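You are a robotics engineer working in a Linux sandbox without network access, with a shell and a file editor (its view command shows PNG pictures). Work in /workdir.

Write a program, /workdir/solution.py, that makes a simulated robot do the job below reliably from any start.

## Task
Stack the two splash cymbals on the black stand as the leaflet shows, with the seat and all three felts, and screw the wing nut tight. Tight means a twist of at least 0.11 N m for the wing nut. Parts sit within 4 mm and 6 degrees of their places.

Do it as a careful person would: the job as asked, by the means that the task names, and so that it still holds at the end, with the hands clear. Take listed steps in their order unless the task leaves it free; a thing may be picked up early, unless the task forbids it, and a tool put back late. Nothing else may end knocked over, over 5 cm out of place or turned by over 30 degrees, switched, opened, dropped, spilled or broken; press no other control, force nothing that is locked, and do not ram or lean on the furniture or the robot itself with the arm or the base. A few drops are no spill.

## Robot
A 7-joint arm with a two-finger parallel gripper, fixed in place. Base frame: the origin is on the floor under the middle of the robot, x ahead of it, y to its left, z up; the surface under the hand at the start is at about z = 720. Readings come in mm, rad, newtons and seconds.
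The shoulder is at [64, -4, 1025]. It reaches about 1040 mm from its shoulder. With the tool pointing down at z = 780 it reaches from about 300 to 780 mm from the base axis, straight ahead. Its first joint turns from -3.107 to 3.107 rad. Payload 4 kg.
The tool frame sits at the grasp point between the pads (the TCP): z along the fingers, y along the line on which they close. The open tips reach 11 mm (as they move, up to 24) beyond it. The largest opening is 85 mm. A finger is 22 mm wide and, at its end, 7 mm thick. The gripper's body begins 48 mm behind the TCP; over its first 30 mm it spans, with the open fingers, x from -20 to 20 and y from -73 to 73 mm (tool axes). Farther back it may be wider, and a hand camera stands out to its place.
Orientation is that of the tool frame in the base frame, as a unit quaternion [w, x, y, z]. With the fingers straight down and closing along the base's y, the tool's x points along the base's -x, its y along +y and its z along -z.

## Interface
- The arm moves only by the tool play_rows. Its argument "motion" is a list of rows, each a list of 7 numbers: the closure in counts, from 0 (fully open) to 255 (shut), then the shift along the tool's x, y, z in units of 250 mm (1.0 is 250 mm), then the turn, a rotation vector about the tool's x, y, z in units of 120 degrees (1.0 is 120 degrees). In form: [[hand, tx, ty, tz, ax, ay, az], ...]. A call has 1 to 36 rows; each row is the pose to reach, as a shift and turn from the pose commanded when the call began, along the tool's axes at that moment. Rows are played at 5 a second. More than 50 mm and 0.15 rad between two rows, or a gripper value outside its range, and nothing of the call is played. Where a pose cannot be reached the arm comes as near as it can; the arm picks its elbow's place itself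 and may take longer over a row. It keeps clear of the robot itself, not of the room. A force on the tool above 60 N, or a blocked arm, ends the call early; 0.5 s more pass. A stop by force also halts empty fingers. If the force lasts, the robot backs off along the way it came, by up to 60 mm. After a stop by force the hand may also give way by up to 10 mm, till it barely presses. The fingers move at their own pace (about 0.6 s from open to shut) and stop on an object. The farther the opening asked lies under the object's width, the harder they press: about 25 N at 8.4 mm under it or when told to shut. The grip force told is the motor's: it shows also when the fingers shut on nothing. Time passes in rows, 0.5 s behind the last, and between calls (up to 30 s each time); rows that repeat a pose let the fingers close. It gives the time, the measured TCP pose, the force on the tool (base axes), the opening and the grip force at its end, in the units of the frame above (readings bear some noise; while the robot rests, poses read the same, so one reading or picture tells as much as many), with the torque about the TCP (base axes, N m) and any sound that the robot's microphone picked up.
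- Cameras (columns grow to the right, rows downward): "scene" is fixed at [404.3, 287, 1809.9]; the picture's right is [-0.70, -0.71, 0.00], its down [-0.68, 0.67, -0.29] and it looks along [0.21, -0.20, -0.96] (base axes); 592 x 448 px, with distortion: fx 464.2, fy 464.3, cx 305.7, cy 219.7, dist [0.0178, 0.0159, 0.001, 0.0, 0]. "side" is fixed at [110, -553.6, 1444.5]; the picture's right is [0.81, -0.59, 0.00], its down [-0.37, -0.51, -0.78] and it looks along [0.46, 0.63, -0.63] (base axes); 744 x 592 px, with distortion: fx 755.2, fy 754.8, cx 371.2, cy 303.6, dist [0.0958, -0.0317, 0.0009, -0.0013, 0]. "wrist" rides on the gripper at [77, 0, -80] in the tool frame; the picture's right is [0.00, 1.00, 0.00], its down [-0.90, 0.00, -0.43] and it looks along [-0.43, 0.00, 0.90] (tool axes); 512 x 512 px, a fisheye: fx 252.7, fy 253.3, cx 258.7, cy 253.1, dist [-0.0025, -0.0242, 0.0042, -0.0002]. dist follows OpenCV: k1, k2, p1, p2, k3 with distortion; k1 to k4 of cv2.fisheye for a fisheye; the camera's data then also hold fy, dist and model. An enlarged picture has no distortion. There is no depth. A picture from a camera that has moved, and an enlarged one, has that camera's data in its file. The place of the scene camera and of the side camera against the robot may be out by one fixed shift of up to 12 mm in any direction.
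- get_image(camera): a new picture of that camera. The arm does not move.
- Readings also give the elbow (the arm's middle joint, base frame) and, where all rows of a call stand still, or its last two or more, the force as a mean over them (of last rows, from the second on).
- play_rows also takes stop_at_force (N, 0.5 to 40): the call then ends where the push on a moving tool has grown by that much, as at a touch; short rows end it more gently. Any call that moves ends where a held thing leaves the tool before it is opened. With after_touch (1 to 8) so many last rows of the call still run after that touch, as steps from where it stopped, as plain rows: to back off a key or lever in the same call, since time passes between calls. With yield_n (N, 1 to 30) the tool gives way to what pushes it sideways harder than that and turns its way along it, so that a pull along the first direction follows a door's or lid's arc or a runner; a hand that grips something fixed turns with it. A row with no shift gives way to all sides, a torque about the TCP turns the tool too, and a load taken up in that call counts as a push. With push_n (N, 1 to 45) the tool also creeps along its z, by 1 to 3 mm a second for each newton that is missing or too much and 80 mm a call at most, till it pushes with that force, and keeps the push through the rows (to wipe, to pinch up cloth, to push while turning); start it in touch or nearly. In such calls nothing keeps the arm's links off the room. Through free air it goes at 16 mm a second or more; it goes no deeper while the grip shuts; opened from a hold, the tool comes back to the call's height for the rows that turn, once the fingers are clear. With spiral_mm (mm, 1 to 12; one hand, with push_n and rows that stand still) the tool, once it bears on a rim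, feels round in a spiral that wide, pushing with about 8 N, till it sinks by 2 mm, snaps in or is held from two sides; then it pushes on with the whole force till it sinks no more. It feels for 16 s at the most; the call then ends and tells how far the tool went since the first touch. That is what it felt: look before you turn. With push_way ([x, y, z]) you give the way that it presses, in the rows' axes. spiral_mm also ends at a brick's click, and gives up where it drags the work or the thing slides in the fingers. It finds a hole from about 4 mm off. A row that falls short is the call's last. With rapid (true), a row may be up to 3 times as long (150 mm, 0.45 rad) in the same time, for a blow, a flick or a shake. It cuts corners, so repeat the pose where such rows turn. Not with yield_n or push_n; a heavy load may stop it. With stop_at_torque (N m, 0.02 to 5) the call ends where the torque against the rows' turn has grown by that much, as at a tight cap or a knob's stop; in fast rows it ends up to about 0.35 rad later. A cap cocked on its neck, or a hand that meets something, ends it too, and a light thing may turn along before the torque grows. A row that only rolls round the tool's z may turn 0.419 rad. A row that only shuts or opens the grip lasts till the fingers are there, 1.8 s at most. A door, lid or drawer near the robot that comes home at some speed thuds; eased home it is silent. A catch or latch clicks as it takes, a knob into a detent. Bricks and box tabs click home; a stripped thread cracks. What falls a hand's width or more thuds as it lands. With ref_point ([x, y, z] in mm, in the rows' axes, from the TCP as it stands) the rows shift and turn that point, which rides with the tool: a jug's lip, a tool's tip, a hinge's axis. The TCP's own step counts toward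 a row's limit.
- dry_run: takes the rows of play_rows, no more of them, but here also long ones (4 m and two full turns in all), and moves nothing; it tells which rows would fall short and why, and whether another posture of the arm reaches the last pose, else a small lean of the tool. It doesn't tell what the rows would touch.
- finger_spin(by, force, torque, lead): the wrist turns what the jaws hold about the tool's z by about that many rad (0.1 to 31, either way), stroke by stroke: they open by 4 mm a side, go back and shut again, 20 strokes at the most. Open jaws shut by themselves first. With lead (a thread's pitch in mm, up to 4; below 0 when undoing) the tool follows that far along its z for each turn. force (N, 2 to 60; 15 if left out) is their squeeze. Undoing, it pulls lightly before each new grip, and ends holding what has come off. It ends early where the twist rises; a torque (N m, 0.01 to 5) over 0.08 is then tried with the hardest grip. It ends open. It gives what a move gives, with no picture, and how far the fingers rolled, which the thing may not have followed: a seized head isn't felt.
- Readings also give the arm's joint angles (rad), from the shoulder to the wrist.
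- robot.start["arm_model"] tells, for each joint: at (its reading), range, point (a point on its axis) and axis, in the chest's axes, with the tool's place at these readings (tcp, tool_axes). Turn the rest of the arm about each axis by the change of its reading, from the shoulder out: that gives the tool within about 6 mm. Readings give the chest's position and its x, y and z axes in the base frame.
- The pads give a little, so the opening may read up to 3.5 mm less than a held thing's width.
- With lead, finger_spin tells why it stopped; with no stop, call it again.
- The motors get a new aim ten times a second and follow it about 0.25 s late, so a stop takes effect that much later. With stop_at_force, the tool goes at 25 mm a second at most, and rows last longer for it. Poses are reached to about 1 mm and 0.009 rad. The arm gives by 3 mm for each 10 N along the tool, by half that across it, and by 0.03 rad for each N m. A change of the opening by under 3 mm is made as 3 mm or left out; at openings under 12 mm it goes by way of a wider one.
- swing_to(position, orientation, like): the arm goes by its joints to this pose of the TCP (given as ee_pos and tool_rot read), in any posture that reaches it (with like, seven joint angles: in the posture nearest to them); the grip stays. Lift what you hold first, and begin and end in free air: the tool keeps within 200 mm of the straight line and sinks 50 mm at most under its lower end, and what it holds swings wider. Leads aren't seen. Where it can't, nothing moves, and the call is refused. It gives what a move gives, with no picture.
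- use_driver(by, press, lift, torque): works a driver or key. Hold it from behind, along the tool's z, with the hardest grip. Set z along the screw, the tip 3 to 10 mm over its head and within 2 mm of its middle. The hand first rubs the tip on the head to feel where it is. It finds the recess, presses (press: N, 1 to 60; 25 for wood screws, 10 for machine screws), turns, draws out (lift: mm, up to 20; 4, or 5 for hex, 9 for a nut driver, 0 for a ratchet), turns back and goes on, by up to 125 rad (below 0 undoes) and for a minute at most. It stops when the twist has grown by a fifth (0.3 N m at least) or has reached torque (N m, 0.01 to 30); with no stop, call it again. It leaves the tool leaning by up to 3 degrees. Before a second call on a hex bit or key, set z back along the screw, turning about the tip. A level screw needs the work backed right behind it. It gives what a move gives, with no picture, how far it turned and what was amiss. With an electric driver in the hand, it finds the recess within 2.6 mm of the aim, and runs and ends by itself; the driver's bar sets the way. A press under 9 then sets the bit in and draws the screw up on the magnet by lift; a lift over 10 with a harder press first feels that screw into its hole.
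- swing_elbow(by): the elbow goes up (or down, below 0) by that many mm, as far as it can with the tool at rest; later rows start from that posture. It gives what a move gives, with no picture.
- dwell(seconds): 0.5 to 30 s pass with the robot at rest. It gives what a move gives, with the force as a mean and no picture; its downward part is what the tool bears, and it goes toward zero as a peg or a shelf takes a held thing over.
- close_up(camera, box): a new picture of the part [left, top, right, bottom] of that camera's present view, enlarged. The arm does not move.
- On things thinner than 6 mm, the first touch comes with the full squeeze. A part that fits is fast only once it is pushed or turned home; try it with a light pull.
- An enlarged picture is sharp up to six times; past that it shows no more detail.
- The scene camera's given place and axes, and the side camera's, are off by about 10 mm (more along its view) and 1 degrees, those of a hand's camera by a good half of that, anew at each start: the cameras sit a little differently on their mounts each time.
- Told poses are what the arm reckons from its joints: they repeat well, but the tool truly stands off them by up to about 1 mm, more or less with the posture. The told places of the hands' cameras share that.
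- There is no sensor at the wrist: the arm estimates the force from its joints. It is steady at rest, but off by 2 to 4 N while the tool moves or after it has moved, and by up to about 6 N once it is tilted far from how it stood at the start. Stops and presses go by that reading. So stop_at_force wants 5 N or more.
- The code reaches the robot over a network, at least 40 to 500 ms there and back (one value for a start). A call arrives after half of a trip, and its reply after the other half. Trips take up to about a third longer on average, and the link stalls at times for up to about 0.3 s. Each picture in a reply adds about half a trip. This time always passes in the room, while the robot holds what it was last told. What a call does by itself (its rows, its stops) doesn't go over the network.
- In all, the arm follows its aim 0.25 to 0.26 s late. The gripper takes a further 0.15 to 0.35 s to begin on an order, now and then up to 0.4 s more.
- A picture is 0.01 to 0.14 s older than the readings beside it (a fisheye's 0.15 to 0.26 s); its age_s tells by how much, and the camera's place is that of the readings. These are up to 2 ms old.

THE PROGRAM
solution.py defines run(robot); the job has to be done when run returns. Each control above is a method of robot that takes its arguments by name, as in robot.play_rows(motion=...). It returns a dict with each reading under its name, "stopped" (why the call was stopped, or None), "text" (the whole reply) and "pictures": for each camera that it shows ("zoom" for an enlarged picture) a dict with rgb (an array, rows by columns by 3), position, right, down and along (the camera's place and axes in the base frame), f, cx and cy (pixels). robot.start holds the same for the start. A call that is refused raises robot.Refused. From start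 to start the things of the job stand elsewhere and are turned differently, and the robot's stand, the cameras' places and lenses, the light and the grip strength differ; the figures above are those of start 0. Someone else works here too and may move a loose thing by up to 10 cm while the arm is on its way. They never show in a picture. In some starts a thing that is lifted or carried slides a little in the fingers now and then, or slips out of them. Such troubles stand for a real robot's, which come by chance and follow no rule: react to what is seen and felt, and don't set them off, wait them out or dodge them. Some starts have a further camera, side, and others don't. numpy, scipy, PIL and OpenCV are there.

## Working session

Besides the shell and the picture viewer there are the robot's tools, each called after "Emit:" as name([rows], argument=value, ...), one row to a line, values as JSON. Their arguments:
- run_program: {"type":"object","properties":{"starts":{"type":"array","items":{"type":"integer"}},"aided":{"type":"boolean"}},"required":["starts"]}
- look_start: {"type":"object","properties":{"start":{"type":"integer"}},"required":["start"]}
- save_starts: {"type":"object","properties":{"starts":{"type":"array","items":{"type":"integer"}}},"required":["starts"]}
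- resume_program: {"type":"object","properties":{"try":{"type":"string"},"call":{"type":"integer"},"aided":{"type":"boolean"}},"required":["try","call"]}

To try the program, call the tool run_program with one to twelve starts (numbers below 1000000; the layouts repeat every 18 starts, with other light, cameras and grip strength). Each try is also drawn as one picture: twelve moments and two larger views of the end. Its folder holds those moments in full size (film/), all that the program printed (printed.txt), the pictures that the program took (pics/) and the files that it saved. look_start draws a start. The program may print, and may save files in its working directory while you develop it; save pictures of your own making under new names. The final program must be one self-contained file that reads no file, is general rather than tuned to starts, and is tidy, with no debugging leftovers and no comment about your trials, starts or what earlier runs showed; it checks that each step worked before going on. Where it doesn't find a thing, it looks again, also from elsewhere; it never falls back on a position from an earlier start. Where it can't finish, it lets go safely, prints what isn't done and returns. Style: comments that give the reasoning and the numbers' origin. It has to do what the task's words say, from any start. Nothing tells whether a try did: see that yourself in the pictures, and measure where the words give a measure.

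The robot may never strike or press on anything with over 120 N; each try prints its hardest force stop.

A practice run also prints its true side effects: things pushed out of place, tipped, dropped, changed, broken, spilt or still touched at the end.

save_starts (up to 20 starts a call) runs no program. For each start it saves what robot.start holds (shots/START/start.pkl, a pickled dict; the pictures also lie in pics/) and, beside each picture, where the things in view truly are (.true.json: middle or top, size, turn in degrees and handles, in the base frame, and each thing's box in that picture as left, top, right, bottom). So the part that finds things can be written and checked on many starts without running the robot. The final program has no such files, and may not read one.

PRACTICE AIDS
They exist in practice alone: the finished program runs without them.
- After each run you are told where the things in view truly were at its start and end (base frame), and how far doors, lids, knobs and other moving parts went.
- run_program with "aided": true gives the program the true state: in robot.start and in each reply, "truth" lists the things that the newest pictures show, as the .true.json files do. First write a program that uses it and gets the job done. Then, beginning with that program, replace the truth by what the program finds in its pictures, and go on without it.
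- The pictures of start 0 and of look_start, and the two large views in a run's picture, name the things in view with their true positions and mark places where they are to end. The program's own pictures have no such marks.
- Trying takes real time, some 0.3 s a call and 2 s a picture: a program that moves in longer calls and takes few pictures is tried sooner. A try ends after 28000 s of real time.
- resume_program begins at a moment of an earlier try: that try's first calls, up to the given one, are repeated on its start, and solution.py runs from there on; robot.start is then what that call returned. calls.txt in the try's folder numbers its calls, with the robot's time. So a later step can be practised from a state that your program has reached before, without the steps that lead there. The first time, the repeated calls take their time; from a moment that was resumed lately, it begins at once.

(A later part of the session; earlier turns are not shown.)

```bash
cd /workdir; ls -l --time-style=full-iso runs/*/printed.txt | tail -12 | cut -c30-; ls runs/013*/pics | tr '\n' ' '; cat runs/013*/printed.txt; cat runs/013*/calls.txt | tr '\n' ';'
```

```text
 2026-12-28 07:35:18.371867685 +0000 runs/013_start20/printed.txt
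 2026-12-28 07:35:05.789850349 +0000 runs/013_start21/printed.txt
 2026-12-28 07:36:06.062021952 +0000 runs/013_start22/printed.txt
 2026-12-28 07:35:56.817852214 +0000 runs/013_start23/printed.txt
 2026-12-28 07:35:08.337850442 +0000 runs/013_start25/printed.txt
 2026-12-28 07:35:37.787552538 +0000 runs/013_start26/printed.txt
 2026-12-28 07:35:42.470134549 +0000 runs/013_start29/printed.txt
 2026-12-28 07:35:53.337852087 +0000 runs/013_start30/printed.txt
 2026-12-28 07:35:36.938057348 +0000 runs/013_start31/printed.txt
 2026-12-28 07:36:08.041852624 +0000 runs/013_start32/printed.txt
 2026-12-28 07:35:13.693850638 +0000 runs/013_start34/printed.txt
 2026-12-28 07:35:32.737851334 +0000 runs/013_start35/printed.txt
runs/013_start20/pics: 000_scene.json 000_scene.png 000_side.json 000_side.png 000_wrist.json 000_wrist.png 003_scene.json 003_scene.png 004_wrist.json 004_wrist.png 005_zoom.json 005_zoom.png 006_zoom.json 006_zoom.png 007_zoom.json 007_zoom.png 008_zoom.json 008_zoom.png 009_zoom.json 009_zoom.png 010_zoom.json 010_zoom.png 013_wrist.json 013_wrist.png 015_wrist.json 015_wrist.png 018_wrist.json 018_wrist.png 020_wrist.json 020_wrist.png 021_scene.json 021_scene.png  runs/013_start21/pics: 000_scene.json 000_scene.png 000_side.json 000_side.png 000_wrist.json 000_wrist.png 003_scene.json 003_scene.png 004_wrist.json 004_wrist.png 005_zoom.json 005_zoom.png 006_zoom.json 006_zoom.png 007_zoom.json 007_zoom.png 008_zoom.json 008_zoom.png 009_zoom.json 009_zoom.png 010_zoom.json 010_zoom.png 012_wrist.json 012_wrist.png 015_wrist.json 015_wrist.png 017_wrist.json 017_wrist.png 019_wrist.json 019_wrist.png 020_scene.json 020_scene.png  runs/013_start22/pics: 000_scene.json 000_scene.png 000_side.json 000_side.png 000_wrist.json 000_wrist.png 003_scene.json 003_scene.png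 004_wrist.json 004_wrist.png 005_zoom.json 005_zoom.png 006_zoom.json 006_zoom.png 007_zoom.json 007_zoom.png 008_zoom.json 008_zoom.png 009_zoom.json 009_zoom.png 010_zoom.json 010_zoom.png 013_wrist.json 013_wrist.png 015_wrist.json 015_wrist.png 018_wrist.json 018_wrist.png 020_wrist.json 020_wrist.png 021_scene.json 021_scene.png  runs/013_start23/pics: 000_scene.json 000_scene.png 000_side.json 000_side.png 000_wrist.json 000_wrist.png 003_scene.json 003_scene.png 004_wrist.json 004_wrist.png 005_zoom.json 005_zoom.png 006_zoom.json 006_zoom.png 007_zoom.json 007_zoom.png 008_zoom.json 008_zoom.png 009_zoom.json 009_zoom.png 010_zoom.json 010_zoom.png 012_wrist.json 012_wrist.png 015_wrist.json 015_wrist.png 017_wrist.json 017_wrist.png 019_wrist.json 019_wrist.png 021_scene.json 021_scene.png  runs/013_start25/pics: 000_scene.json 000_scene.png 000_side.json 000_side.png 000_wrist.json 000_wrist.png 003_scene.json 003_scene.png 004_wrist.json 004_wrist.png 005_zoom.json 005_zoom.png 006_zoom.json 006_zoom.png 007_zoom.json 007_zoom.png 008_zoom.json 008_zoom.png 009_zoom.json 009_zoom.png 010_zoom.json 010_zoom.png 013_wrist.json 013_wrist.png 015_wrist.json 015_wrist.png 018_wrist.json 018_wrist.png 020_wrist.json 020_wrist.png 021_scene.json 021_scene.png  runs/013_start26/pics: 000_scene.json 000_scene.png 000_side.json 000_side.png 000_wrist.json 000_wrist.png 003_scene.json 003_scene.png 004_wrist.json 004_wrist.png 005_zoom.json 005_zoom.png 006_zoom.json 006_zoom.png 007_zoom.json 007_zoom.png 008_zoom.json 008_zoom.png 009_zoom.json 009_zoom.png 010_zoom.json 010_zoom.png 013_wrist.json 013_wrist.png 015_wrist.json 015_wrist.png 018_wrist.json 018_wrist.png 020_wrist.json 020_wrist.png 021_scene.json 021_scene.png  runs/013_start29/pics: 000_scene.json 000_scene.png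 000_side.json 000_side.png 000_wrist.json 000_wrist.png 003_scene.json 003_scene.png 004_wrist.json 004_wrist.png 005_zoom.json 005_zoom.png 006_zoom.json 006_zoom.png 007_zoom.json 007_zoom.png 008_zoom.json 008_zoom.png 009_zoom.json 009_zoom.png 010_zoom.json 010_zoom.png 013_wrist.json 013_wrist.png 015_wrist.json 015_wrist.png 018_wrist.json 018_wrist.png 020_wrist.json 020_wrist.png 021_scene.json 021_scene.png  runs/013_start30/pics: 000_scene.json 000_scene.png 000_side.json 000_side.png 000_wrist.json 000_wrist.png 003_scene.json 003_scene.png 004_wrist.json 004_wrist.png 005_zoom.json 005_zoom.png 006_zoom.json 006_zoom.png 007_zoom.json 007_zoom.png 008_zoom.json 008_zoom.png 009_zoom.json 009_zoom.png 010_zoom.json 010_zoom.png 012_wrist.json 012_wrist.png 015_wrist.json 015_wrist.png 017_wrist.json 017_wrist.png 020_wrist.json 020_wrist.png 021_scene.json 021_scene.png  runs/013_start31/pics: 000_scene.json 000_scene.png 000_side.json 000_side.png 000_wrist.json 000_wrist.png 003_scene.json 003_scene.png 004_wrist.json 004_wrist.png 005_zoom.json 005_zoom.png 006_zoom.json 006_zoom.png 007_zoom.json 007_zoom.png 008_zoom.json 008_zoom.png 009_zoom.json 009_zoom.png 010_zoom.json 010_zoom.png 013_wrist.json 013_wrist.png 015_wrist.json 015_wrist.png 018_wrist.json 018_wrist.png 020_wrist.json 020_wrist.png 021_scene.json 021_scene.png  runs/013_start32/pics: 000_scene.json 000_scene.png 000_side.json 000_side.png 000_wrist.json 000_wrist.png 003_scene.json 003_scene.png 004_wrist.json 004_wrist.png 005_zoom.json 005_zoom.png 006_zoom.json 006_zoom.png 007_zoom.json 007_zoom.png 008_zoom.json 008_zoom.png 009_zoom.json 009_zoom.png 010_zoom.json 010_zoom.png 013_wrist.json 013_wrist.png 015_wrist.json 015_wrist.png 018_wrist.json 018_wrist.png 020_wrist.json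 020_wrist.png 021_scene.json 021_scene.png  runs/013_start34/pics: 000_scene.json 000_scene.png 000_side.json 000_side.png 000_wrist.json 000_wrist.png 003_scene.json 003_scene.png 004_wrist.json 004_wrist.png 005_zoom.json 005_zoom.png 006_zoom.json 006_zoom.png 007_zoom.json 007_zoom.png 008_zoom.json 008_zoom.png 009_zoom.json 009_zoom.png 010_zoom.json 010_zoom.png 013_wrist.json 013_wrist.png 015_wrist.json 015_wrist.png 018_wrist.json 018_wrist.png 020_wrist.json 020_wrist.png 021_scene.json 021_scene.png  runs/013_start35/pics: 000_scene.json 000_scene.png 000_side.json 000_side.png 000_wrist.json 000_wrist.png 003_scene.json 003_scene.png 004_wrist.json 004_wrist.png 005_zoom.json 005_zoom.png 006_zoom.json 006_zoom.png 007_zoom.json 007_zoom.png 008_zoom.json 008_zoom.png 009_zoom.json 009_zoom.png 010_zoom.json 010_zoom.png 012_wrist.json 012_wrist.png 015_wrist.json 015_wrist.png 017_wrist.json 017_wrist.png 019_wrist.json 019_wrist.png 020_scene.json 020_scene.png [ 0.   -0.22  0.    2.1   0.    0.83  0.  ]
 t 8.2 p [400.0, 0.1, 1059.8] F [1.4, 0.5, -0.2] T [-0.05, 0.12, 0.03] w 85.0 0.1 stop None
[-0.03, -0.215, -0.023, 2.094, -0.005, 0.827, 0.01]
 t 16.4 p [540.6, -59.7, 930.1] F [1.2, -0.5, 0.7] T [-0.01, 0.15, 0.05] w 85.0 0.1 stop None
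[-0.072, 0.518, 0.087, 1.552, -0.051, 1.075, 1.744] [-0.12  0.52  0.    1.56  0.    1.07  1.7 ]
 t 20.4 p [539.8, -59.3, 930.2] F [1.1, 0.6, 2.8] T [0.11, 0.24, 0.06] w 85.0 0.1 stop None
[0.18, 0.543, 0.48, 1.564, -0.272, 1.105, 0.367] [-0.12  0.52  0.    1.56  0.    1.07  0.12]
 t 24.4 p [539.6, -60.0, 930.5] F [1.0, -0.1, 1.3] T [0.13, 0.13, 0.28] w 85.0 0.0 stop None
[0.407, 0.625, 0.874, 1.581, -0.51, 1.175, -0.995] [-0.12  0.52  0.    1.56  0.    1.07 -1.45]
 t 26.9 p [540.4, 60.4, 929.8] F [2.0, -0.4, -0.2] T [0.17, 0.26, 0.17] w 85.0 0.0 stop None
[0.663, 0.63, 0.887, 1.58, -0.517, 1.176, -1.239] [ 0.12  0.52  0.    1.56  0.    1.07 -1.7 ]
[ 0.   -0.22  0.    2.1   0.    0.83  0.  ]
 t 7.5 p [400.0, 0.0, 1060.2] F [0.2, -0.4, 1.1] T [0.07, 0.01, -0.13] w 85.2 0.0 stop None
[-0.021, -0.218, -0.01, 2.098, -0.01, 0.824, 0.01]
 t 12.2 p [539.8, -60.0, 929.0] F [-1.2, -0.4, 0.0] T [0.22, -0.02, -0.07] w 85.2 0.0 stop None
[-0.068, 0.518, 0.089, 1.557, -0.047, 1.072, 1.742] [-0.12  0.52  0.    1.56  0.    1.07  1.7 ]
 t 15.5 p [540.1, -59.5, 929.4] F [-1.7, -0.1, -0.5] T [0.1, -0.29, -0.13] w 85.2 0.0 stop None
[0.182, 0.541, 0.476, 1.569, -0.265, 1.094, 0.36] [-0.12  0.52  0.    1.56  0.    1.07  0.12]
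 t 18.8 p [540.1, -59.8, 930.3] F [0.5, -0.4, 0.4] T [0.16, 0.11, 0.01] w 85.2 0.1 stop None
[0.405, 0.627, 0.871, 1.578, -0.506, 1.178, -0.997] [-0.12  0.52  0.    1.56  0.    1.07 -1.45]
 t 20.3 p [539.6, 60.3, 929.5] F [0.4, -0.7, 0.2] T [0.19, 0.1, -0.19] w 85.2 0.1 stop None
[0.663, 0.632, 0.887, 1.58, -0.515, 1.18, -1.237] [ 0.12  0.52  0.    1.56  0.    1.07 -1.7 ]
[ 0.   -0.22  0.    2.1   0.    0.83  0.  ]
 t 7.6 p [399.7, -0.6, 1059.8] F [1.5, 1.4, -0.6] T [-0.06, -0.03, -0.13] w 85.3 0.0 stop None
[-0.012, -0.218, 0.0, 2.096, -0.01, 0.826, 0.021]
 t 14.1 p [540.0, -60.3, 930.1] F [-0.1, -0.3, 1.4] T [0.14, -0.11, 0.15] w 85.3 0.0 stop None
[-0.087, 0.517, 0.059, 1.555, -0.03, 1.072, 1.723] [-0.12  0.52  0.    1.56  0.    1.07  1.7 ]
 t 17.7 p [540.0, -59.9, 929.9] F [-0.5, -0.8, 0.8] T [0.37, -0.13, 0.04] w 85.3 0.2 stop None
[0.176, 0.541, 0.476, 1.567, -0.274, 1.101, 0.367] [-0.12  0.52  0.    1.56  0.    1.07  0.12]
 t 21.4 p [540.6, -59.5, 929.6] F [1.0, 0.7, -2.4] T [0.12, -0.05, -0.08] w 85.3 0.1 stop None
[0.408, 0.632, 0.876, 1.573, -0.506, 1.182, -1.004] [-0.12  0.52  0.    1.56  0.    1.07 -1.45]
 t 23.3 p [539.9, 60.2, 929.9] F [0.1, -1.7, -0.9] T [0.32, -0.06, -0.02] w 85.3 0.1 stop None
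[0.651, 0.627, 0.866, 1.573, -0.499, 1.18, -1.255] [ 0.12  0.52  0.    1.56  0.    1.07 -1.7 ]
[ 0.   -0.22  0.    2.1   0.    0.83  0.  ]
 t 7.4 p [399.8, 0.1, 1059.9] F [-0.5, 2.1, 0.2] T [-0.33, 0.08, -0.35] w 85.2 0.0 stop None
[-0.007, -0.216, 0.0, 2.096, -0.005, 0.826, 0.01]
 t 12.0 p [540.3, -60.5, 930.5] F [0.4, 0.9, -0.1] T [-0.17, 0.07, -0.23] w 85.2 0.0 stop None
[-0.086, 0.515, 0.065, 1.557, -0.037, 1.07, 1.731] [-0.12  0.52  0.    1.56  0.    1.07  1.7 ]
 t 15.3 p [540.2, -59.7, 930.3] F [-1.0, 0.6, 0.7] T [-0.21, -0.08, -0.2] w 85.2 0.0 stop None
[0.161, 0.536, 0.45, 1.567, -0.258, 1.094, 0.354] [-0.12  0.52  0.    1.56  0.    1.07  0.12]
 t 18.6 p [539.8, -60.0, 930.2] F [-0.3, 1.4, 0.2] T [-0.1, 0.01, -0.14] w 85.2 0.0 stop None
[0.412, 0.628, 0.885, 1.58, -0.515, 1.178, -0.993] [-0.12  0.52  0.    1.56  0.    1.07 -1.45]
 t 20.3 p [540.5, 60.4, 930.2] F [0.6, 0.2, -0.1] T [-0.17, 0.11, -0.07] w 85.2 0.1 stop None
[0.656, 0.627, 0.874, 1.578, -0.508, 1.176, -1.248] [ 0.12  0.52  0.    1.56  0.    1.07 -1.7 ]
[ 0.   -0.22  0.    2.1   0.    0.83  0.  ]
 t 8.5 p [399.9, -0.3, 1060.3] F [0.0, 0.5, -1.3] T [0.07, 0.13, -0.01] w 85.2 0.0 stop None
[-0.023, -0.216, -0.009, 2.094, -0.014, 0.826, 0.019]
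 t 14.1 p [540.4, -60.0, 929.6] F [-0.5, -0.8, -1.0] T [0.06, -0.18, 0.04] w 85.2 0.0 stop None
[-0.072, 0.52, 0.084, 1.552, -0.042, 1.077, 1.733] [-0.12  0.52  0.    1.56  0.    1.07  1.7 ]
 t 17.6 p [540.5, -59.9, 930.0] F [-0.9, -0.4, -0.3] T [0.09, -0.08, 0.0] w 85.2 0.0 stop None
[0.178, 0.541, 0.469, 1.567, -0.26, 1.098, 0.354] [-0.12  0.52  0.    1.56  0.    1.07  0.12]
 t 21.1 p [539.4, -59.6, 929.6] F [0.4, 0.4, -0.5] T [-0.05, 0.01, 0.1] w 85.2 0.1 stop None
[0.405, 0.623, 0.867, 1.583, -0.504, 1.169, -1.0] [-0.12  0.52  0.    1.56  0.    1.07 -1.45]
 t 22.8 p [539.9, 60.1, 930.3] F [0.1, -0.6, -1.2] T [0.03, -0.07, -0.03] w 85.2 0.0 stop None
[0.66, 0.63, 0.881, 1.576, -0.511, 1.182, -1.243] [ 0.12  0.52  0.    1.56  0.    1.07 -1.7 ]
[ 0.   -0.22  0.    2.1   0.    0.83  0.  ]
 t 7.6 p [399.9, 0.1, 1060.1] F [-1.4, -1.1, -0.8] T [0.27, -0.46, 0.1] w 85.2 0.0 stop None
[0.042, -0.216, 0.037, 2.094, 0.014, 0.829, -0.012]
 t 13.7 p [540.0, -60.2, 929.4] F [-1.5, 0.1, 0.2] T [0.0, -0.43, 0.12] w 85.2 0.0 stop None
[-0.063, 0.518, 0.105, 1.557, -0.065, 1.072, 1.756] [-0.12  0.52  0.    1.56  0.    1.07  1.7 ]
 t 17.3 p [539.8, -60.1, 929.8] F [-0.5, 0.1, -1.3] T [0.0, -0.21, 0.03] w 85.2 0.0 stop None
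[0.169, 0.538, 0.464, 1.569, -0.264, 1.096, 0.361] [-0.12  0.52  0.    1.56  0.    1.07  0.12]
 t 20.9 p [540.0, -59.6, 929.8] F [-0.3, 0.3, -0.5] T [-0.03, -0.26, -0.01] w 85.2 0.0 stop None
[0.414, 0.628, 0.883, 1.581, -0.513, 1.175, -0.995] [-0.12  0.52  0.    1.56  0.    1.07 -1.45]
 t 22.7 p [540.7, 60.1, 930.2] F [-0.6, -0.4, 0.1] T [-0.01, -0.27, -0.02] w 85.2 0.1 stop None
[0.651, 0.63, 0.871, 1.571, -0.506, 1.182, -1.25] [ 0.12  0.52  0.    1.56  0.    1.07 -1.7 ]
[ 0.   -0.22  0.    2.1   0.    0.83  0.  ]
 t 7.9 p [399.8, -0.4, 1059.7] F [-3.6, -0.9, 1.5] T [0.1, -0.38, 0.19] w 85.1 0.0 stop None
[-0.007, -0.22, 0.002, 2.1, -0.005, 0.822, 0.016]
 t 15.2 p [539.7, -59.9, 929.6] F [-2.0, 0.2, -1.6] T [0.05, -0.41, 0.11] w 85.1 0.1 stop None
[-0.084, 0.518, 0.066, 1.555, -0.037, 1.073, 1.724] [-0.12  0.52  0.    1.56  0.    1.07  1.7 ]
 t 19.0 p [539.4, -59.9, 929.9] F [-3.1, 0.2, -0.3] T [-0.01, -0.42, -0.05] w 85.1 0.0 stop None
[0.164, 0.539, 0.454, 1.567, -0.255, 1.098, 0.351] [-0.12  0.52  0.    1.56  0.    1.07  0.12]
 t 22.8 p [539.8, -60.0, 930.0] F [-1.0, 0.2, 0.1] T [0.06, -0.36, 0.1] w 85.1 0.2 stop None
[0.407, 0.628, 0.876, 1.578, -0.508, 1.176, -0.998] [-0.12  0.52  0.    1.56  0.    1.07 -1.45]
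 t 25.0 p [540.1, 59.9, 930.6] F [-1.6, -1.3, -1.1] T [0.27, -0.4, 0.05] w 85.1 0.0 stop None
[0.661, 0.63, 0.885, 1.578, -0.513, 1.182, -1.243] [ 0.12  0.52  0.    1.56  0.    1.07 -1.7 ]
[ 0.   -0.22  0.    2.1   0.    0.83  0.  ]
 t 6.7 p [400.1, -0.1, 1059.9] F [-1.4, 0.5, -2.0] T [-0.09, -0.18, -0.06] w 85.1 0.0 stop None
[0.021, -0.215, 0.023, 2.093, 0.005, 0.831, 0.0]
 t 11.4 p [539.7, -60.2, 930.2] F [-0.2, -0.1, 0.7] T [-0.13, 0.21, 0.12] w 85.1 0.0 stop None
[-0.07, 0.515, 0.093, 1.557, -0.058, 1.072, 1.744] [-0.12  0.52  0.    1.56  0.    1.07  1.7 ]
 t 14.7 p [540.3, -59.6, 930.0] F [-0.5, -0.1, -1.2] T [0.13, 0.08, 0.06] w 85.1 0.0 stop None
[0.182, 0.539, 0.475, 1.569, -0.262, 1.094, 0.356] [-0.12  0.52  0.    1.56  0.    1.07  0.12]
 t 18.0 p [539.9, -60.1, 930.4] F [0.0, -0.7, -1.7] T [0.03, 0.14, 0.05] w 85.1 0.0 stop None
[0.407, 0.623, 0.867, 1.581, -0.501, 1.171, -1.002] [-0.12  0.52  0.    1.56  0.    1.07 -1.45]
 t 19.7 p [540.0, 60.0, 930.2] F [-0.5, 0.3, -2.4] T [-0.03, 0.0, 0.16] w 85.1 0.0 stop None
[0.663, 0.63, 0.89, 1.581, -0.52, 1.178, -1.234] [ 0.12  0.52  0.    1.56  0.    1.07 -1.7 ]
[ 0.   -0.22  0.    2.1   0.    0.83  0.  ]
 t 8.0 p [399.9, -0.3, 1060.3] F [1.3, -0.8, 0.0] T [0.26, 0.12, 0.15] w 85.2 0.0 stop None
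[0.01, -0.216, 0.017, 2.093, -0.003, 0.831, 0.012]
 t 14.5 p [540.1, -60.8, 929.5] F [-1.3, -1.3, 1.5] T [0.22, -0.26, 0.01] w 85.2 0.1 stop None
[-0.073, 0.518, 0.082, 1.557, -0.044, 1.07, 1.73] [-0.12  0.52  0.    1.56  0.    1.07  1.7 ]
 t 18.1 p [539.9, -60.0, 930.4] F [-0.8, 1.7, -1.0] T [-0.12, -0.16, 0.02] w 85.2 0.1 stop None
[0.173, 0.538, 0.469, 1.571, -0.269, 1.096, 0.363] [-0.12  0.52  0.    1.56  0.    1.07  0.12]
 t 21.7 p [540.2, -59.7, 929.9] F [-1.6, 1.0, 1.0] T [-0.1, -0.17, -0.05] w 85.2 0.1 stop None
[0.401, 0.621, 0.864, 1.583, -0.504, 1.168, -1.002] [-0.12  0.52  0.    1.56  0.    1.07 -1.45]
 t 23.4 p [539.8, 60.4, 929.9] F [-1.5, -0.9, 0.6] T [0.05, -0.07, 0.01] w 85.2 0.0 stop None
[0.656, 0.634, 0.88, 1.573, -0.511, 1.187, -1.246] [ 0.12  0.52  0.    1.56  0.    1.07 -1.7 ]
[ 0.   -0.22  0.    2.1   0.    0.83  0.  ]
 t 7.4 p [400.0, -0.1, 1059.7] F [2.5, 0.2, -0.4] T [-0.09, 0.57, -0.21] w 85.3 0.1 stop None
[0.007, -0.216, 0.009, 2.094, 0.003, 0.829, 0.007]
 t 14.8 p [539.9, -59.8, 929.7] F [2.3, 0.1, 0.3] T [-0.22, 0.34, -0.17] w 85.3 0.1 stop None
[-0.077, 0.517, 0.08, 1.557, -0.047, 1.072, 1.738] [-0.12  0.52  0.    1.56  0.    1.07  1.7 ]
 t 18.7 p [539.7, -59.8, 929.7] F [-0.3, -0.9, -1.9] T [0.06, 0.01, -0.2] w 85.3 0.0 stop None
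[0.176, 0.539, 0.473, 1.571, -0.267, 1.096, 0.358] [-0.12  0.52  0.    1.56  0.    1.07  0.12]
 t 22.6 p [540.4, -60.6, 930.0] F [-0.4, -0.2, -0.4] T [-0.02, -0.02, -0.32] w 85.3 0.0 stop None
[0.401, 0.628, 0.873, 1.576, -0.51, 1.178, -0.998] [-0.12  0.52  0.    1.56  0.    1.07 -1.45]
 t 25.0 p [539.9, 60.3, 930.7] F [0.9, -1.9, 1.1] T [0.17, 0.15, -0.19] w 85.3 0.0 stop None
[0.661, 0.63, 0.887, 1.578, -0.515, 1.182, -1.241] [ 0.12  0.52  0.    1.56  0.    1.07 -1.7 ]
[ 0.   -0.22  0.    2.1   0.    0.83  0.  ]
 t 8.0 p [400.3, 0.1, 1060.0] F [2.0, -0.9, 0.6] T [0.19, 0.23, 0.34] w 85.2 0.1 stop None
[-0.045, -0.213, -0.035, 2.091, -0.01, 0.831, 0.012]
 t 15.6 p [540.4, -59.5, 930.7] F [0.8, -0.6, 0.4] T [0.21, 0.08, 0.26] w 85.2 0.2 stop None
[-0.079, 0.513, 0.073, 1.559, -0.044, 1.068, 1.74] [-0.12  0.52  0.    1.56  0.    1.07  1.7 ]
 t 19.4 p [540.8, -59.5, 930.5] F [0.5, -0.6, 0.4] T [0.12, -0.02, 0.2] w 85.2 0.1 stop None
[0.173, 0.536, 0.466, 1.571, -0.265, 1.091, 0.361] [-0.12  0.52  0.    1.56  0.    1.07  0.12]
 t 23.3 p [540.5, -59.0, 930.4] F [0.9, -1.0, 0.3] T [0.17, 0.09, 0.23] w 85.2 0.1 stop None
[0.408, 0.628, 0.88, 1.578, -0.513, 1.18, -0.997] [-0.12  0.52  0.    1.56  0.    1.07 -1.45]
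 t 25.5 p [540.1, 60.4, 930.1] F [1.0, -1.8, 1.5] T [0.26, 0.01, 0.15] w 85.2 0.1 stop None
[0.653, 0.625, 0.867, 1.578, -0.506, 1.175, -1.248] [ 0.12  0.52  0.    1.56  0.    1.07 -1.7 ]
[ 0.   -0.22  0.    2.1   0.    0.83  0.  ]
 t 8.6 p [400.2, 0.2, 1060.3] F [0.3, -0.6, -0.3] T [0.19, 0.13, 0.1] w 85.1 0.1 stop None
[0.019, -0.215, 0.023, 2.091, 0.002, 0.833, 0.0]
 t 12.9 p [540.2, -61.2, 930.3] F [1.0, -1.7, -0.1] T [0.06, 0.16, -0.16] w 85.1 0.1 stop None
[-0.065, 0.515, 0.094, 1.559, -0.045, 1.068, 1.737] [-0.12  0.52  0.    1.56  0.    1.07  1.7 ]
 t 16.2 p [539.9, -60.4, 930.4] F [0.7, -1.8, -0.4] T [0.23, 0.08, 0.12] w 85.1 0.0 stop None
[0.166, 0.534, 0.452, 1.571, -0.25, 1.091, 0.347] [-0.12  0.52  0.    1.56  0.    1.07  0.12]
 t 19.4 p [539.9, -60.7, 930.1] F [0.4, -1.0, 0.7] T [0.18, 0.11, -0.04] w 85.1 0.0 stop None
[0.41, 0.628, 0.881, 1.58, -0.511, 1.176, -0.993] [-0.12  0.52  0.    1.56  0.    1.07 -1.45]
 t 21.1 p [540.6, 60.0, 930.5] F [1.8, -1.7, -0.2] T [0.16, 0.15, 0.08] w 85.1 0.0 stop None
[0.656, 0.627, 0.871, 1.576, -0.503, 1.175, -1.25] [ 0.12  0.52  0.    1.56  0.    1.07 -1.7 ]
1 8.2 s swing_to;2 8.5 s get_image;3 9.1 s get_image;4 9.6 s close_up;5 10.2 s close_up;6 10.7 s close_up;7 11.2 s close_up;8 11.8 s close_up;9 12.3 s close_up;10 16.4 s play_rows;11 16.8 s get_image;12 20.4 s play_rows;13 20.8 s get_image;14 24.4 s play_rows;15 24.8 s get_image;16 26.9 s play_rows;17 27.2 s get_image;18 27.7 s get_image;1 7.5 s swing_to;2 7.6 s get_image;3 7.7 s get_image;4 7.9 s close_up;5 8.0 s close_up;6 8.1 s close_up;7 8.2 s close_up;8 8.4 s close_up;9 8.5 s close_up;10 12.2 s play_rows;11 12.3 s get_image;12 15.5 s play_rows;13 15.6 s get_image;14 18.8 s play_rows;15 18.9 s get_image;16 20.3 s play_rows;17 20.4 s get_image;18 20.5 s get_image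;1 7.6 s swing_to;2 7.8 s get_image;3 8.2 s get_image;4 8.5 s close_up;5 8.9 s close_up;6 9.2 s close_up;7 9.6 s close_up;8 9.9 s close_up;9 10.2 s close_up;10 14.1 s play_rows;11 14.3 s get_image;12 17.7 s play_rows;13 18.0 s get_image;14 21.4 s play_rows;15 21.6 s get_image;16 23.3 s play_rows;17 23.5 s get_image;18 23.8 s get_image;1 7.4 s swing_to;2 7.4 s get_image;3 7.6 s get_image;4 7.7 s close_up;5 7.8 s close_up;6 7.9 s close_up;7 8.1 s close_up;8 8.2 s close_up;9 8.3 s close_up;10 12.0 s play_rows;11 12.1 s get_image;12 15.3 s play_rows;13 15.4 s get_image;14 18.6 s play_rows;15 18.7 s get_image;16 20.3 s play_rows;17 20.4 s get_image;18 20.5 s get_image;1 8.5 s swing_to;2 8.7 s get_image;3 8.9 s get_image;4 9.1 s close_up;5 9.4 s close_up;6 9.7 s close_up;7 9.9 s close_up;8 10.1 s close_up;9 10.3 s close_up;10 14.1 s play_rows;11 14.2 s get_image;12 17.6 s play_rows;13 17.8 s get_image;14 21.1 s play_rows;15 21.3 s get_image;16 22.8 s play_rows;17 22.9 s get_image;18 23.2 s get_image;1 7.6 s swing_to;2 7.8 s get_image;3 8.1 s get_image;4 8.4 s close_up;5 8.7 s close_up;6 9.0 s close_up;7 9.3 s close_up;8 9.6 s close_up;9 9.9 s close_up;10 13.7 s play_rows;11 13.9 s get_image;12 17.3 s play_rows;13 17.5 s get_image;14 20.9 s play_rows;15 21.1 s get_image;16 22.7 s play_rows;17 23.0 s get_image;18 23.3 s get_image;1 7.9 s swing_to;2 8.2 s get_image;3 8.7 s get_image;4 9.1 s close_up;5 9.5 s close_up;6 9.9 s close_up;7 10.4 s close_up;8 10.8 s close_up;9 11.2 s close_up;10 15.2 s play_rows;11 15.4 s get_image;12 19.0 s play_rows;13 19.3 s get_image;14 22.8 s play_rows;15 23.1 s get_image;16 25.0 s play_rows;17 25.3 s get_image;18 25.7 s get_image;1 6.7 s swing_to;2 6.8 s get_image;3 6.9 s get_image;4 7.0 s close_up;5 7.2 s close_up;6 7.3 s close_up;7 7.5 s close_up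;8 7.6 s close_up;9 7.7 s close_up;10 11.4 s play_rows;11 11.5 s get_image;12 14.7 s play_rows;13 14.8 s get_image;14 18.0 s play_rows;15 18.1 s get_image;16 19.7 s play_rows;17 19.8 s get_image;18 19.9 s get_image;1 8.0 s swing_to;2 8.2 s get_image;3 8.5 s get_image;4 8.8 s close_up;5 9.3 s close_up;6 9.7 s close_up;7 10.2 s close_up;8 10.4 s close_up;9 10.8 s close_up;10 14.5 s play_rows;11 14.7 s get_image;12 18.1 s play_rows;13 18.3 s get_image;14 21.7 s play_rows;15 21.9 s get_image;16 23.4 s play_rows;17 23.8 s get_image;18 24.1 s get_image;1 7.4 s swing_to;2 7.7 s get_image;3 8.1 s get_image;4 8.6 s close_up;5 9.1 s close_up;6 9.5 s close_up;7 9.9 s close_up;8 10.4 s close_up;9 10.9 s close_up;10 14.8 s play_rows;11 15.2 s get_image;12 18.7 s play_rows;13 19.1 s get_image;14 22.6 s play_rows;15 23.0 s get_image;16 25.0 s play_rows;17 25.3 s get_image;18 25.8 s get_image;1 8.0 s swing_to;2 8.4 s get_image;3 8.8 s get_image;4 9.3 s close_up;5 9.8 s close_up;6 10.2 s close_up;7 10.7 s close_up;8 11.2 s close_up;9 11.6 s close_up;10 15.6 s play_rows;11 15.9 s get_image;12 19.4 s play_rows;13 19.7 s get_image;14 23.3 s play_rows;15 23.6 s get_image;16 25.5 s play_rows;17 25.9 s get_image;18 26.4 s get_image;1 8.6 s swing_to;2 8.7 s get_image;3 8.8 s get_image;4 8.9 s close_up;5 9.0 s close_up;6 9.1 s close_up;7 9.2 s close_up;8 9.3 s close_up;9 9.4 s close_up;10 12.9 s play_rows;11 13.0 s get_image;12 16.2 s play_rows;13 16.3 s get_image;14 19.4 s play_rows;15 19.5 s get_image;16 21.1 s play_rows;17 21.2 s get_image;18 21.2 s get_image;
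```

```bash
cd /workdir && ls && cat lib0.py && cat exp.py
```

```text
exp.py
exp1.py
lib0.py
m2.py
m3.py
meas.py
pics
runs
shots
solution.py
start0
tmp
tools_m.py
import numpy as np, cv2, pickle
from PIL import Image
from scipy.spatial.transform import Rotation as Rot
np.set_printoptions(precision=2, suppress=True, linewidth=160)
def quat2R(q): return Rot.from_quat([q[1],q[2],q[3],q[0]]).as_matrix()
def R2quat(R):
    x,y,z,w=Rot.from_matrix(R).as_quat(); return [float(w),float(x),float(y),float(z)]
def Rz(a): return Rot.from_euler('z',a,degrees=True).as_matrix()
def Ry(a): return Rot.from_euler('y',a,degrees=True).as_matrix()
def Rx(a): return Rot.from_euler('x',a,degrees=True).as_matrix()
DOWN=np.diag([-1.,1,-1])
def tool(az=0,tilt=0,roll=0): return Rz(az)@Ry(-tilt)@DOWN@Rz(roll)
def counts(w): return float(np.clip(255*(1-w/85.),0,255))
class Arm:
    def __init__(s,robot):
        s.r=robot; s.take(robot.start); s.g=0.; s.n=0
    def take(s,d):
        s.last=d; s.p=np.array(d['ee_pos'],float); s.R=quat2R(d['tool_rot']); return d
    def show(s,tag=''):
        d=s.last
        print(tag,'t',d['t'],'p',d['ee_pos'],'F',d['contact_force'],'T',d['torque'],'w',d['gripper_width'],d['gripper_force'],'stop',d['stopped'])
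    def row(s,p,R,g):
        return [float(g)]+list(s.R.T@(p-s.p)/250)+list(Rot.from_matrix(s.R.T@R).as_rotvec()/np.radians(120))
    def move(s,p,R=None,g=None,step=40,ang=0.12,hold=0,**kw):
        p=np.array(p,float); R=s.R if R is None else R
        if g is not None: s.g=g
        while True:
            rv=Rot.from_matrix(s.R.T@R).as_rotvec()
            n=max(1,int(np.ceil(max(np.linalg.norm(p-s.p)/step,np.linalg.norm(rv)/ang))))
            m=min(n,36-hold); p0,R0=s.p,s.R
            rows=[s.row(s.p+(p-s.p)*k/n,s.R@Rot.from_rotvec(rv*k/n).as_matrix(),s.g) for k in range(1,m+1)]
            if m==n: rows+=[rows[-1]]*hold
            d=s.take(s.r.play_rows(motion=[[float(v) for v in r] for r in rows],**kw))
            if not d['stopped']:
                pc=p0+(p-p0)*m/n; Rc=R0@Rot.from_rotvec(rv*m/n).as_matrix()
                if np.linalg.norm(pc-s.p)<3 and Rot.from_matrix(Rc.T@s.R).magnitude()<0.03:
                    s.p=pc+0.3*(s.p-pc); s.R=Rc@Rot.from_rotvec(0.3*Rot.from_matrix(Rc.T@s.R).as_rotvec()).as_matrix()
            if m==n or d['stopped']: return d
    def grip(s,g,n=4):
        s.g=g
        s.last=s.r.play_rows(motion=[[float(g),0,0,0,0,0,0]]*n); return s.last
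    def pic(s,cam,name=None,box=None):
        if box is None: p=s.r.get_image(camera=cam)['pictures'][cam]
        else: p=s.r.close_up(camera=cam,box=[int(round(b)) for b in box])['pictures']['zoom']
        p=dict(p); p['tcp']=s.p.copy(); p['R']=s.R.copy()
        if name:
            Image.fromarray(p['rgb']).save(name+'.png'); pickle.dump(p,open(name+'.pkl','wb'))
        return p
    def zoom_at(s,cam,X,half,name=None):
        c=s.r.start['pictures'][cam]
        if cam=='wrist': c=wristcam(c,s.r.start,s.p,s.R)
        u,v=project(c,X)
        H,W=c['rgb'].shape[:2]
        return s.pic(cam,name,[max(0,u-half),max(0,v-half),min(W,u+half),min(H,v+half)])
def wristcam(c,start,p,R):
    p0=np.array(start['ee_pos']); R0=quat2R(start['tool_rot']); D=R@R0.T
    c=dict(c); c['position']=p+D@(c['position']-p0)
    for k in ('right','down','along'): c[k]=D@c[k]
    return c
def project(c,X):
    X=np.array(X,float); d=X-c['position']
    x,y,z=d@c['right'],d@c['down'],d@c['along']
    if c.get('model')=='fisheye':
        r=np.hypot(x,y); th=np.arctan2(r,z); k=c['dist']
        td=th*(1+k[0]*th**2+k[1]*th**4+k[2]*th**6+k[3]*th**8); a=x*td/np.maximum(r,1e-9); b=y*td/np.maximum(r,1e-9)
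    else:
        a,b=x/z,y/z
        if 'dist' in c:
            k1,k2,p1,p2,k3=c['dist']; r2=a*a+b*b; s=1+k1*r2+k2*r2*r2+k3*r2**3
            a,b=a*s+2*p1*a*b+p2*(r2+2*a*a), b*s+p1*(r2+2*b*b)+2*p2*a*b
    return np.stack([c['f']*a+c['cx'],c.get('fy',c['f'])*b+c['cy']],-1)
class Kin:
    def __init__(s,start):
        m=start['arm_model']; c=np.array(start['chest position']); A=np.array(start['chest axes']).T
        s.q0=np.array(m['at']); s.lim=np.array(m['range'])
        s.pt=np.array(m['point'])@A.T+c; ax=np.array(m['axis'])@A.T; s.ax=ax/np.linalg.norm(ax,axis=1)[:,None]
        s.p0=np.array(start['ee_pos']); s.R0=quat2R(start['tool_rot'])
        s.K=[np.array([[0,-a[2],a[1]],[a[2],0,-a[0]],[-a[1],a[0],0]]) for a in s.ax]
    def fk(s,q):
        R=np.eye(3); t=np.zeros(3); P=[];W=[]
        for i in range(7):
            P.append(R@s.pt[i]+t); W.append(R@s.ax[i]); d=q[i]-s.q0[i]; K=s.K[i]
            E=np.eye(3)+np.sin(d)*K+(1-np.cos(d))*K@K
            t=t+R@(s.pt[i]-E@s.pt[i]); R=R@E
        return R@s.p0+t,R@s.R0,np.array(P),np.array(W)
    def ik(s,p,R,q,it=60):
        q=np.array(q,float)
        for _ in range(it):
            pp,RR,P,W=s.fk(q)
            e=np.r_[(p-pp)/300,Rot.from_matrix(R@RR.T).as_rotvec()]
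            if np.linalg.norm(e)<1e-3: return q
            J=np.vstack([np.cross(W,pp-P).T/300,W.T])
            dq=J.T@np.linalg.solve(J@J.T+1e-3*np.eye(6),e); dq*=min(1,0.4/np.abs(dq).max())
            q=np.clip(q+dq,s.lim[:,0]+.05,s.lim[:,1]-.05)
        return None
def side_tool(psi,pitch,flip):
    """tool pointing along azimuth psi, pitch degrees below level, jaws one above the other; flip=+1: camera on the left"""
    return Rz(psi)@Ry(pitch)@np.array([[0,0,1.],[flip,0,0],[0,flip,0]])
def truth(a,name,near=None):
    t=a.r.get_image(camera='scene')['truth']+a.r.get_image(camera='wrist')['truth']
    t=[x for x in t if x['name']==name]
    if near is not None: t.sort(key=lambda x:np.linalg.norm(np.array(x['centre'][:2])-near[:2]))
    return t[0]
def tell(a,*names):
    t=a.r.get_image(camera='scene')['truth']
    for x in t:
        if any(n in x['name'] for n in names): print('   ',x['name'],x['centre'],'tilt',x['tilt'],'yaw',x['yaw'],x['foot_top_z'])
def posture(p,R,up=True):
    W=p-309.5*R[:,2]-[60,0,1025]; q1=np.arctan2(W[1],W[0]); d=np.linalg.norm(W); a,b=420.8,314.4
    q4=np.arccos((d*d-a*a-b*b)/(2*a*b)); q2=np.arctan2(np.hypot(W[0],W[1]),W[2])-np.arctan2(b*np.sin(q4),a+b*np.cos(q4))
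    M=Rot.from_euler('ZY',[q1,q2+q4]).as_matrix().T@R
    e=Rot.from_matrix(M).as_euler('ZYZ')
    if not up: e=np.array([e[0]+np.pi,-e[1],e[2]+np.pi])
    w=lambda x:(x+np.pi)%(2*np.pi)-np.pi
    return np.array([q1,q2,0,q4,w(-e[0]),e[1],w(np.pi-e[2])])
def run(robot):
    a=Arm(robot)
    P=np.array([400,0,1060.]); R=tool(0,25,180); q=posture(P,R); print(q)
    a.take(robot.swing_to(position=P.tolist(),orientation=R2quat(R),like=q.tolist())); a.show(); print(a.last['joint angles'])
    a.pic('scene'); a.pic('wrist')
    c=robot.start['pictures']['scene']
    for x in (480,740):
        for y in (-190,190):
            uv=project(c,[[x+i*150,y+j*215,730] for i in (-1,1) for j in (-1,1)]); H,W=c['rgb'].shape[:2]
            a.pic('scene',None,[max(0,uv[:,0].min()),max(0,uv[:,1].min()),min(W,uv[:,0].max()),min(H,uv[:,1].max())])
    a.pic('wrist',None,[30,50,270,290]);a.pic('wrist',None,[242,50,482,290])
    for y,roll in ((-60,90),(-60,180),(-60,270),(60,270)):
        P=np.array([540,y,930.]); R=tool(0,0,roll)
        if roll==90: a.move(P,R,hold=1)
        else:
            a.move(P,R,hold=1,ang=0.14)
        a.show(); print(a.last['joint angles'],posture(P,R)); a.pic('wrist')
    pickle.dump(robot.get_image(camera='scene')['truth'],open('truth.pkl','wb'))
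```

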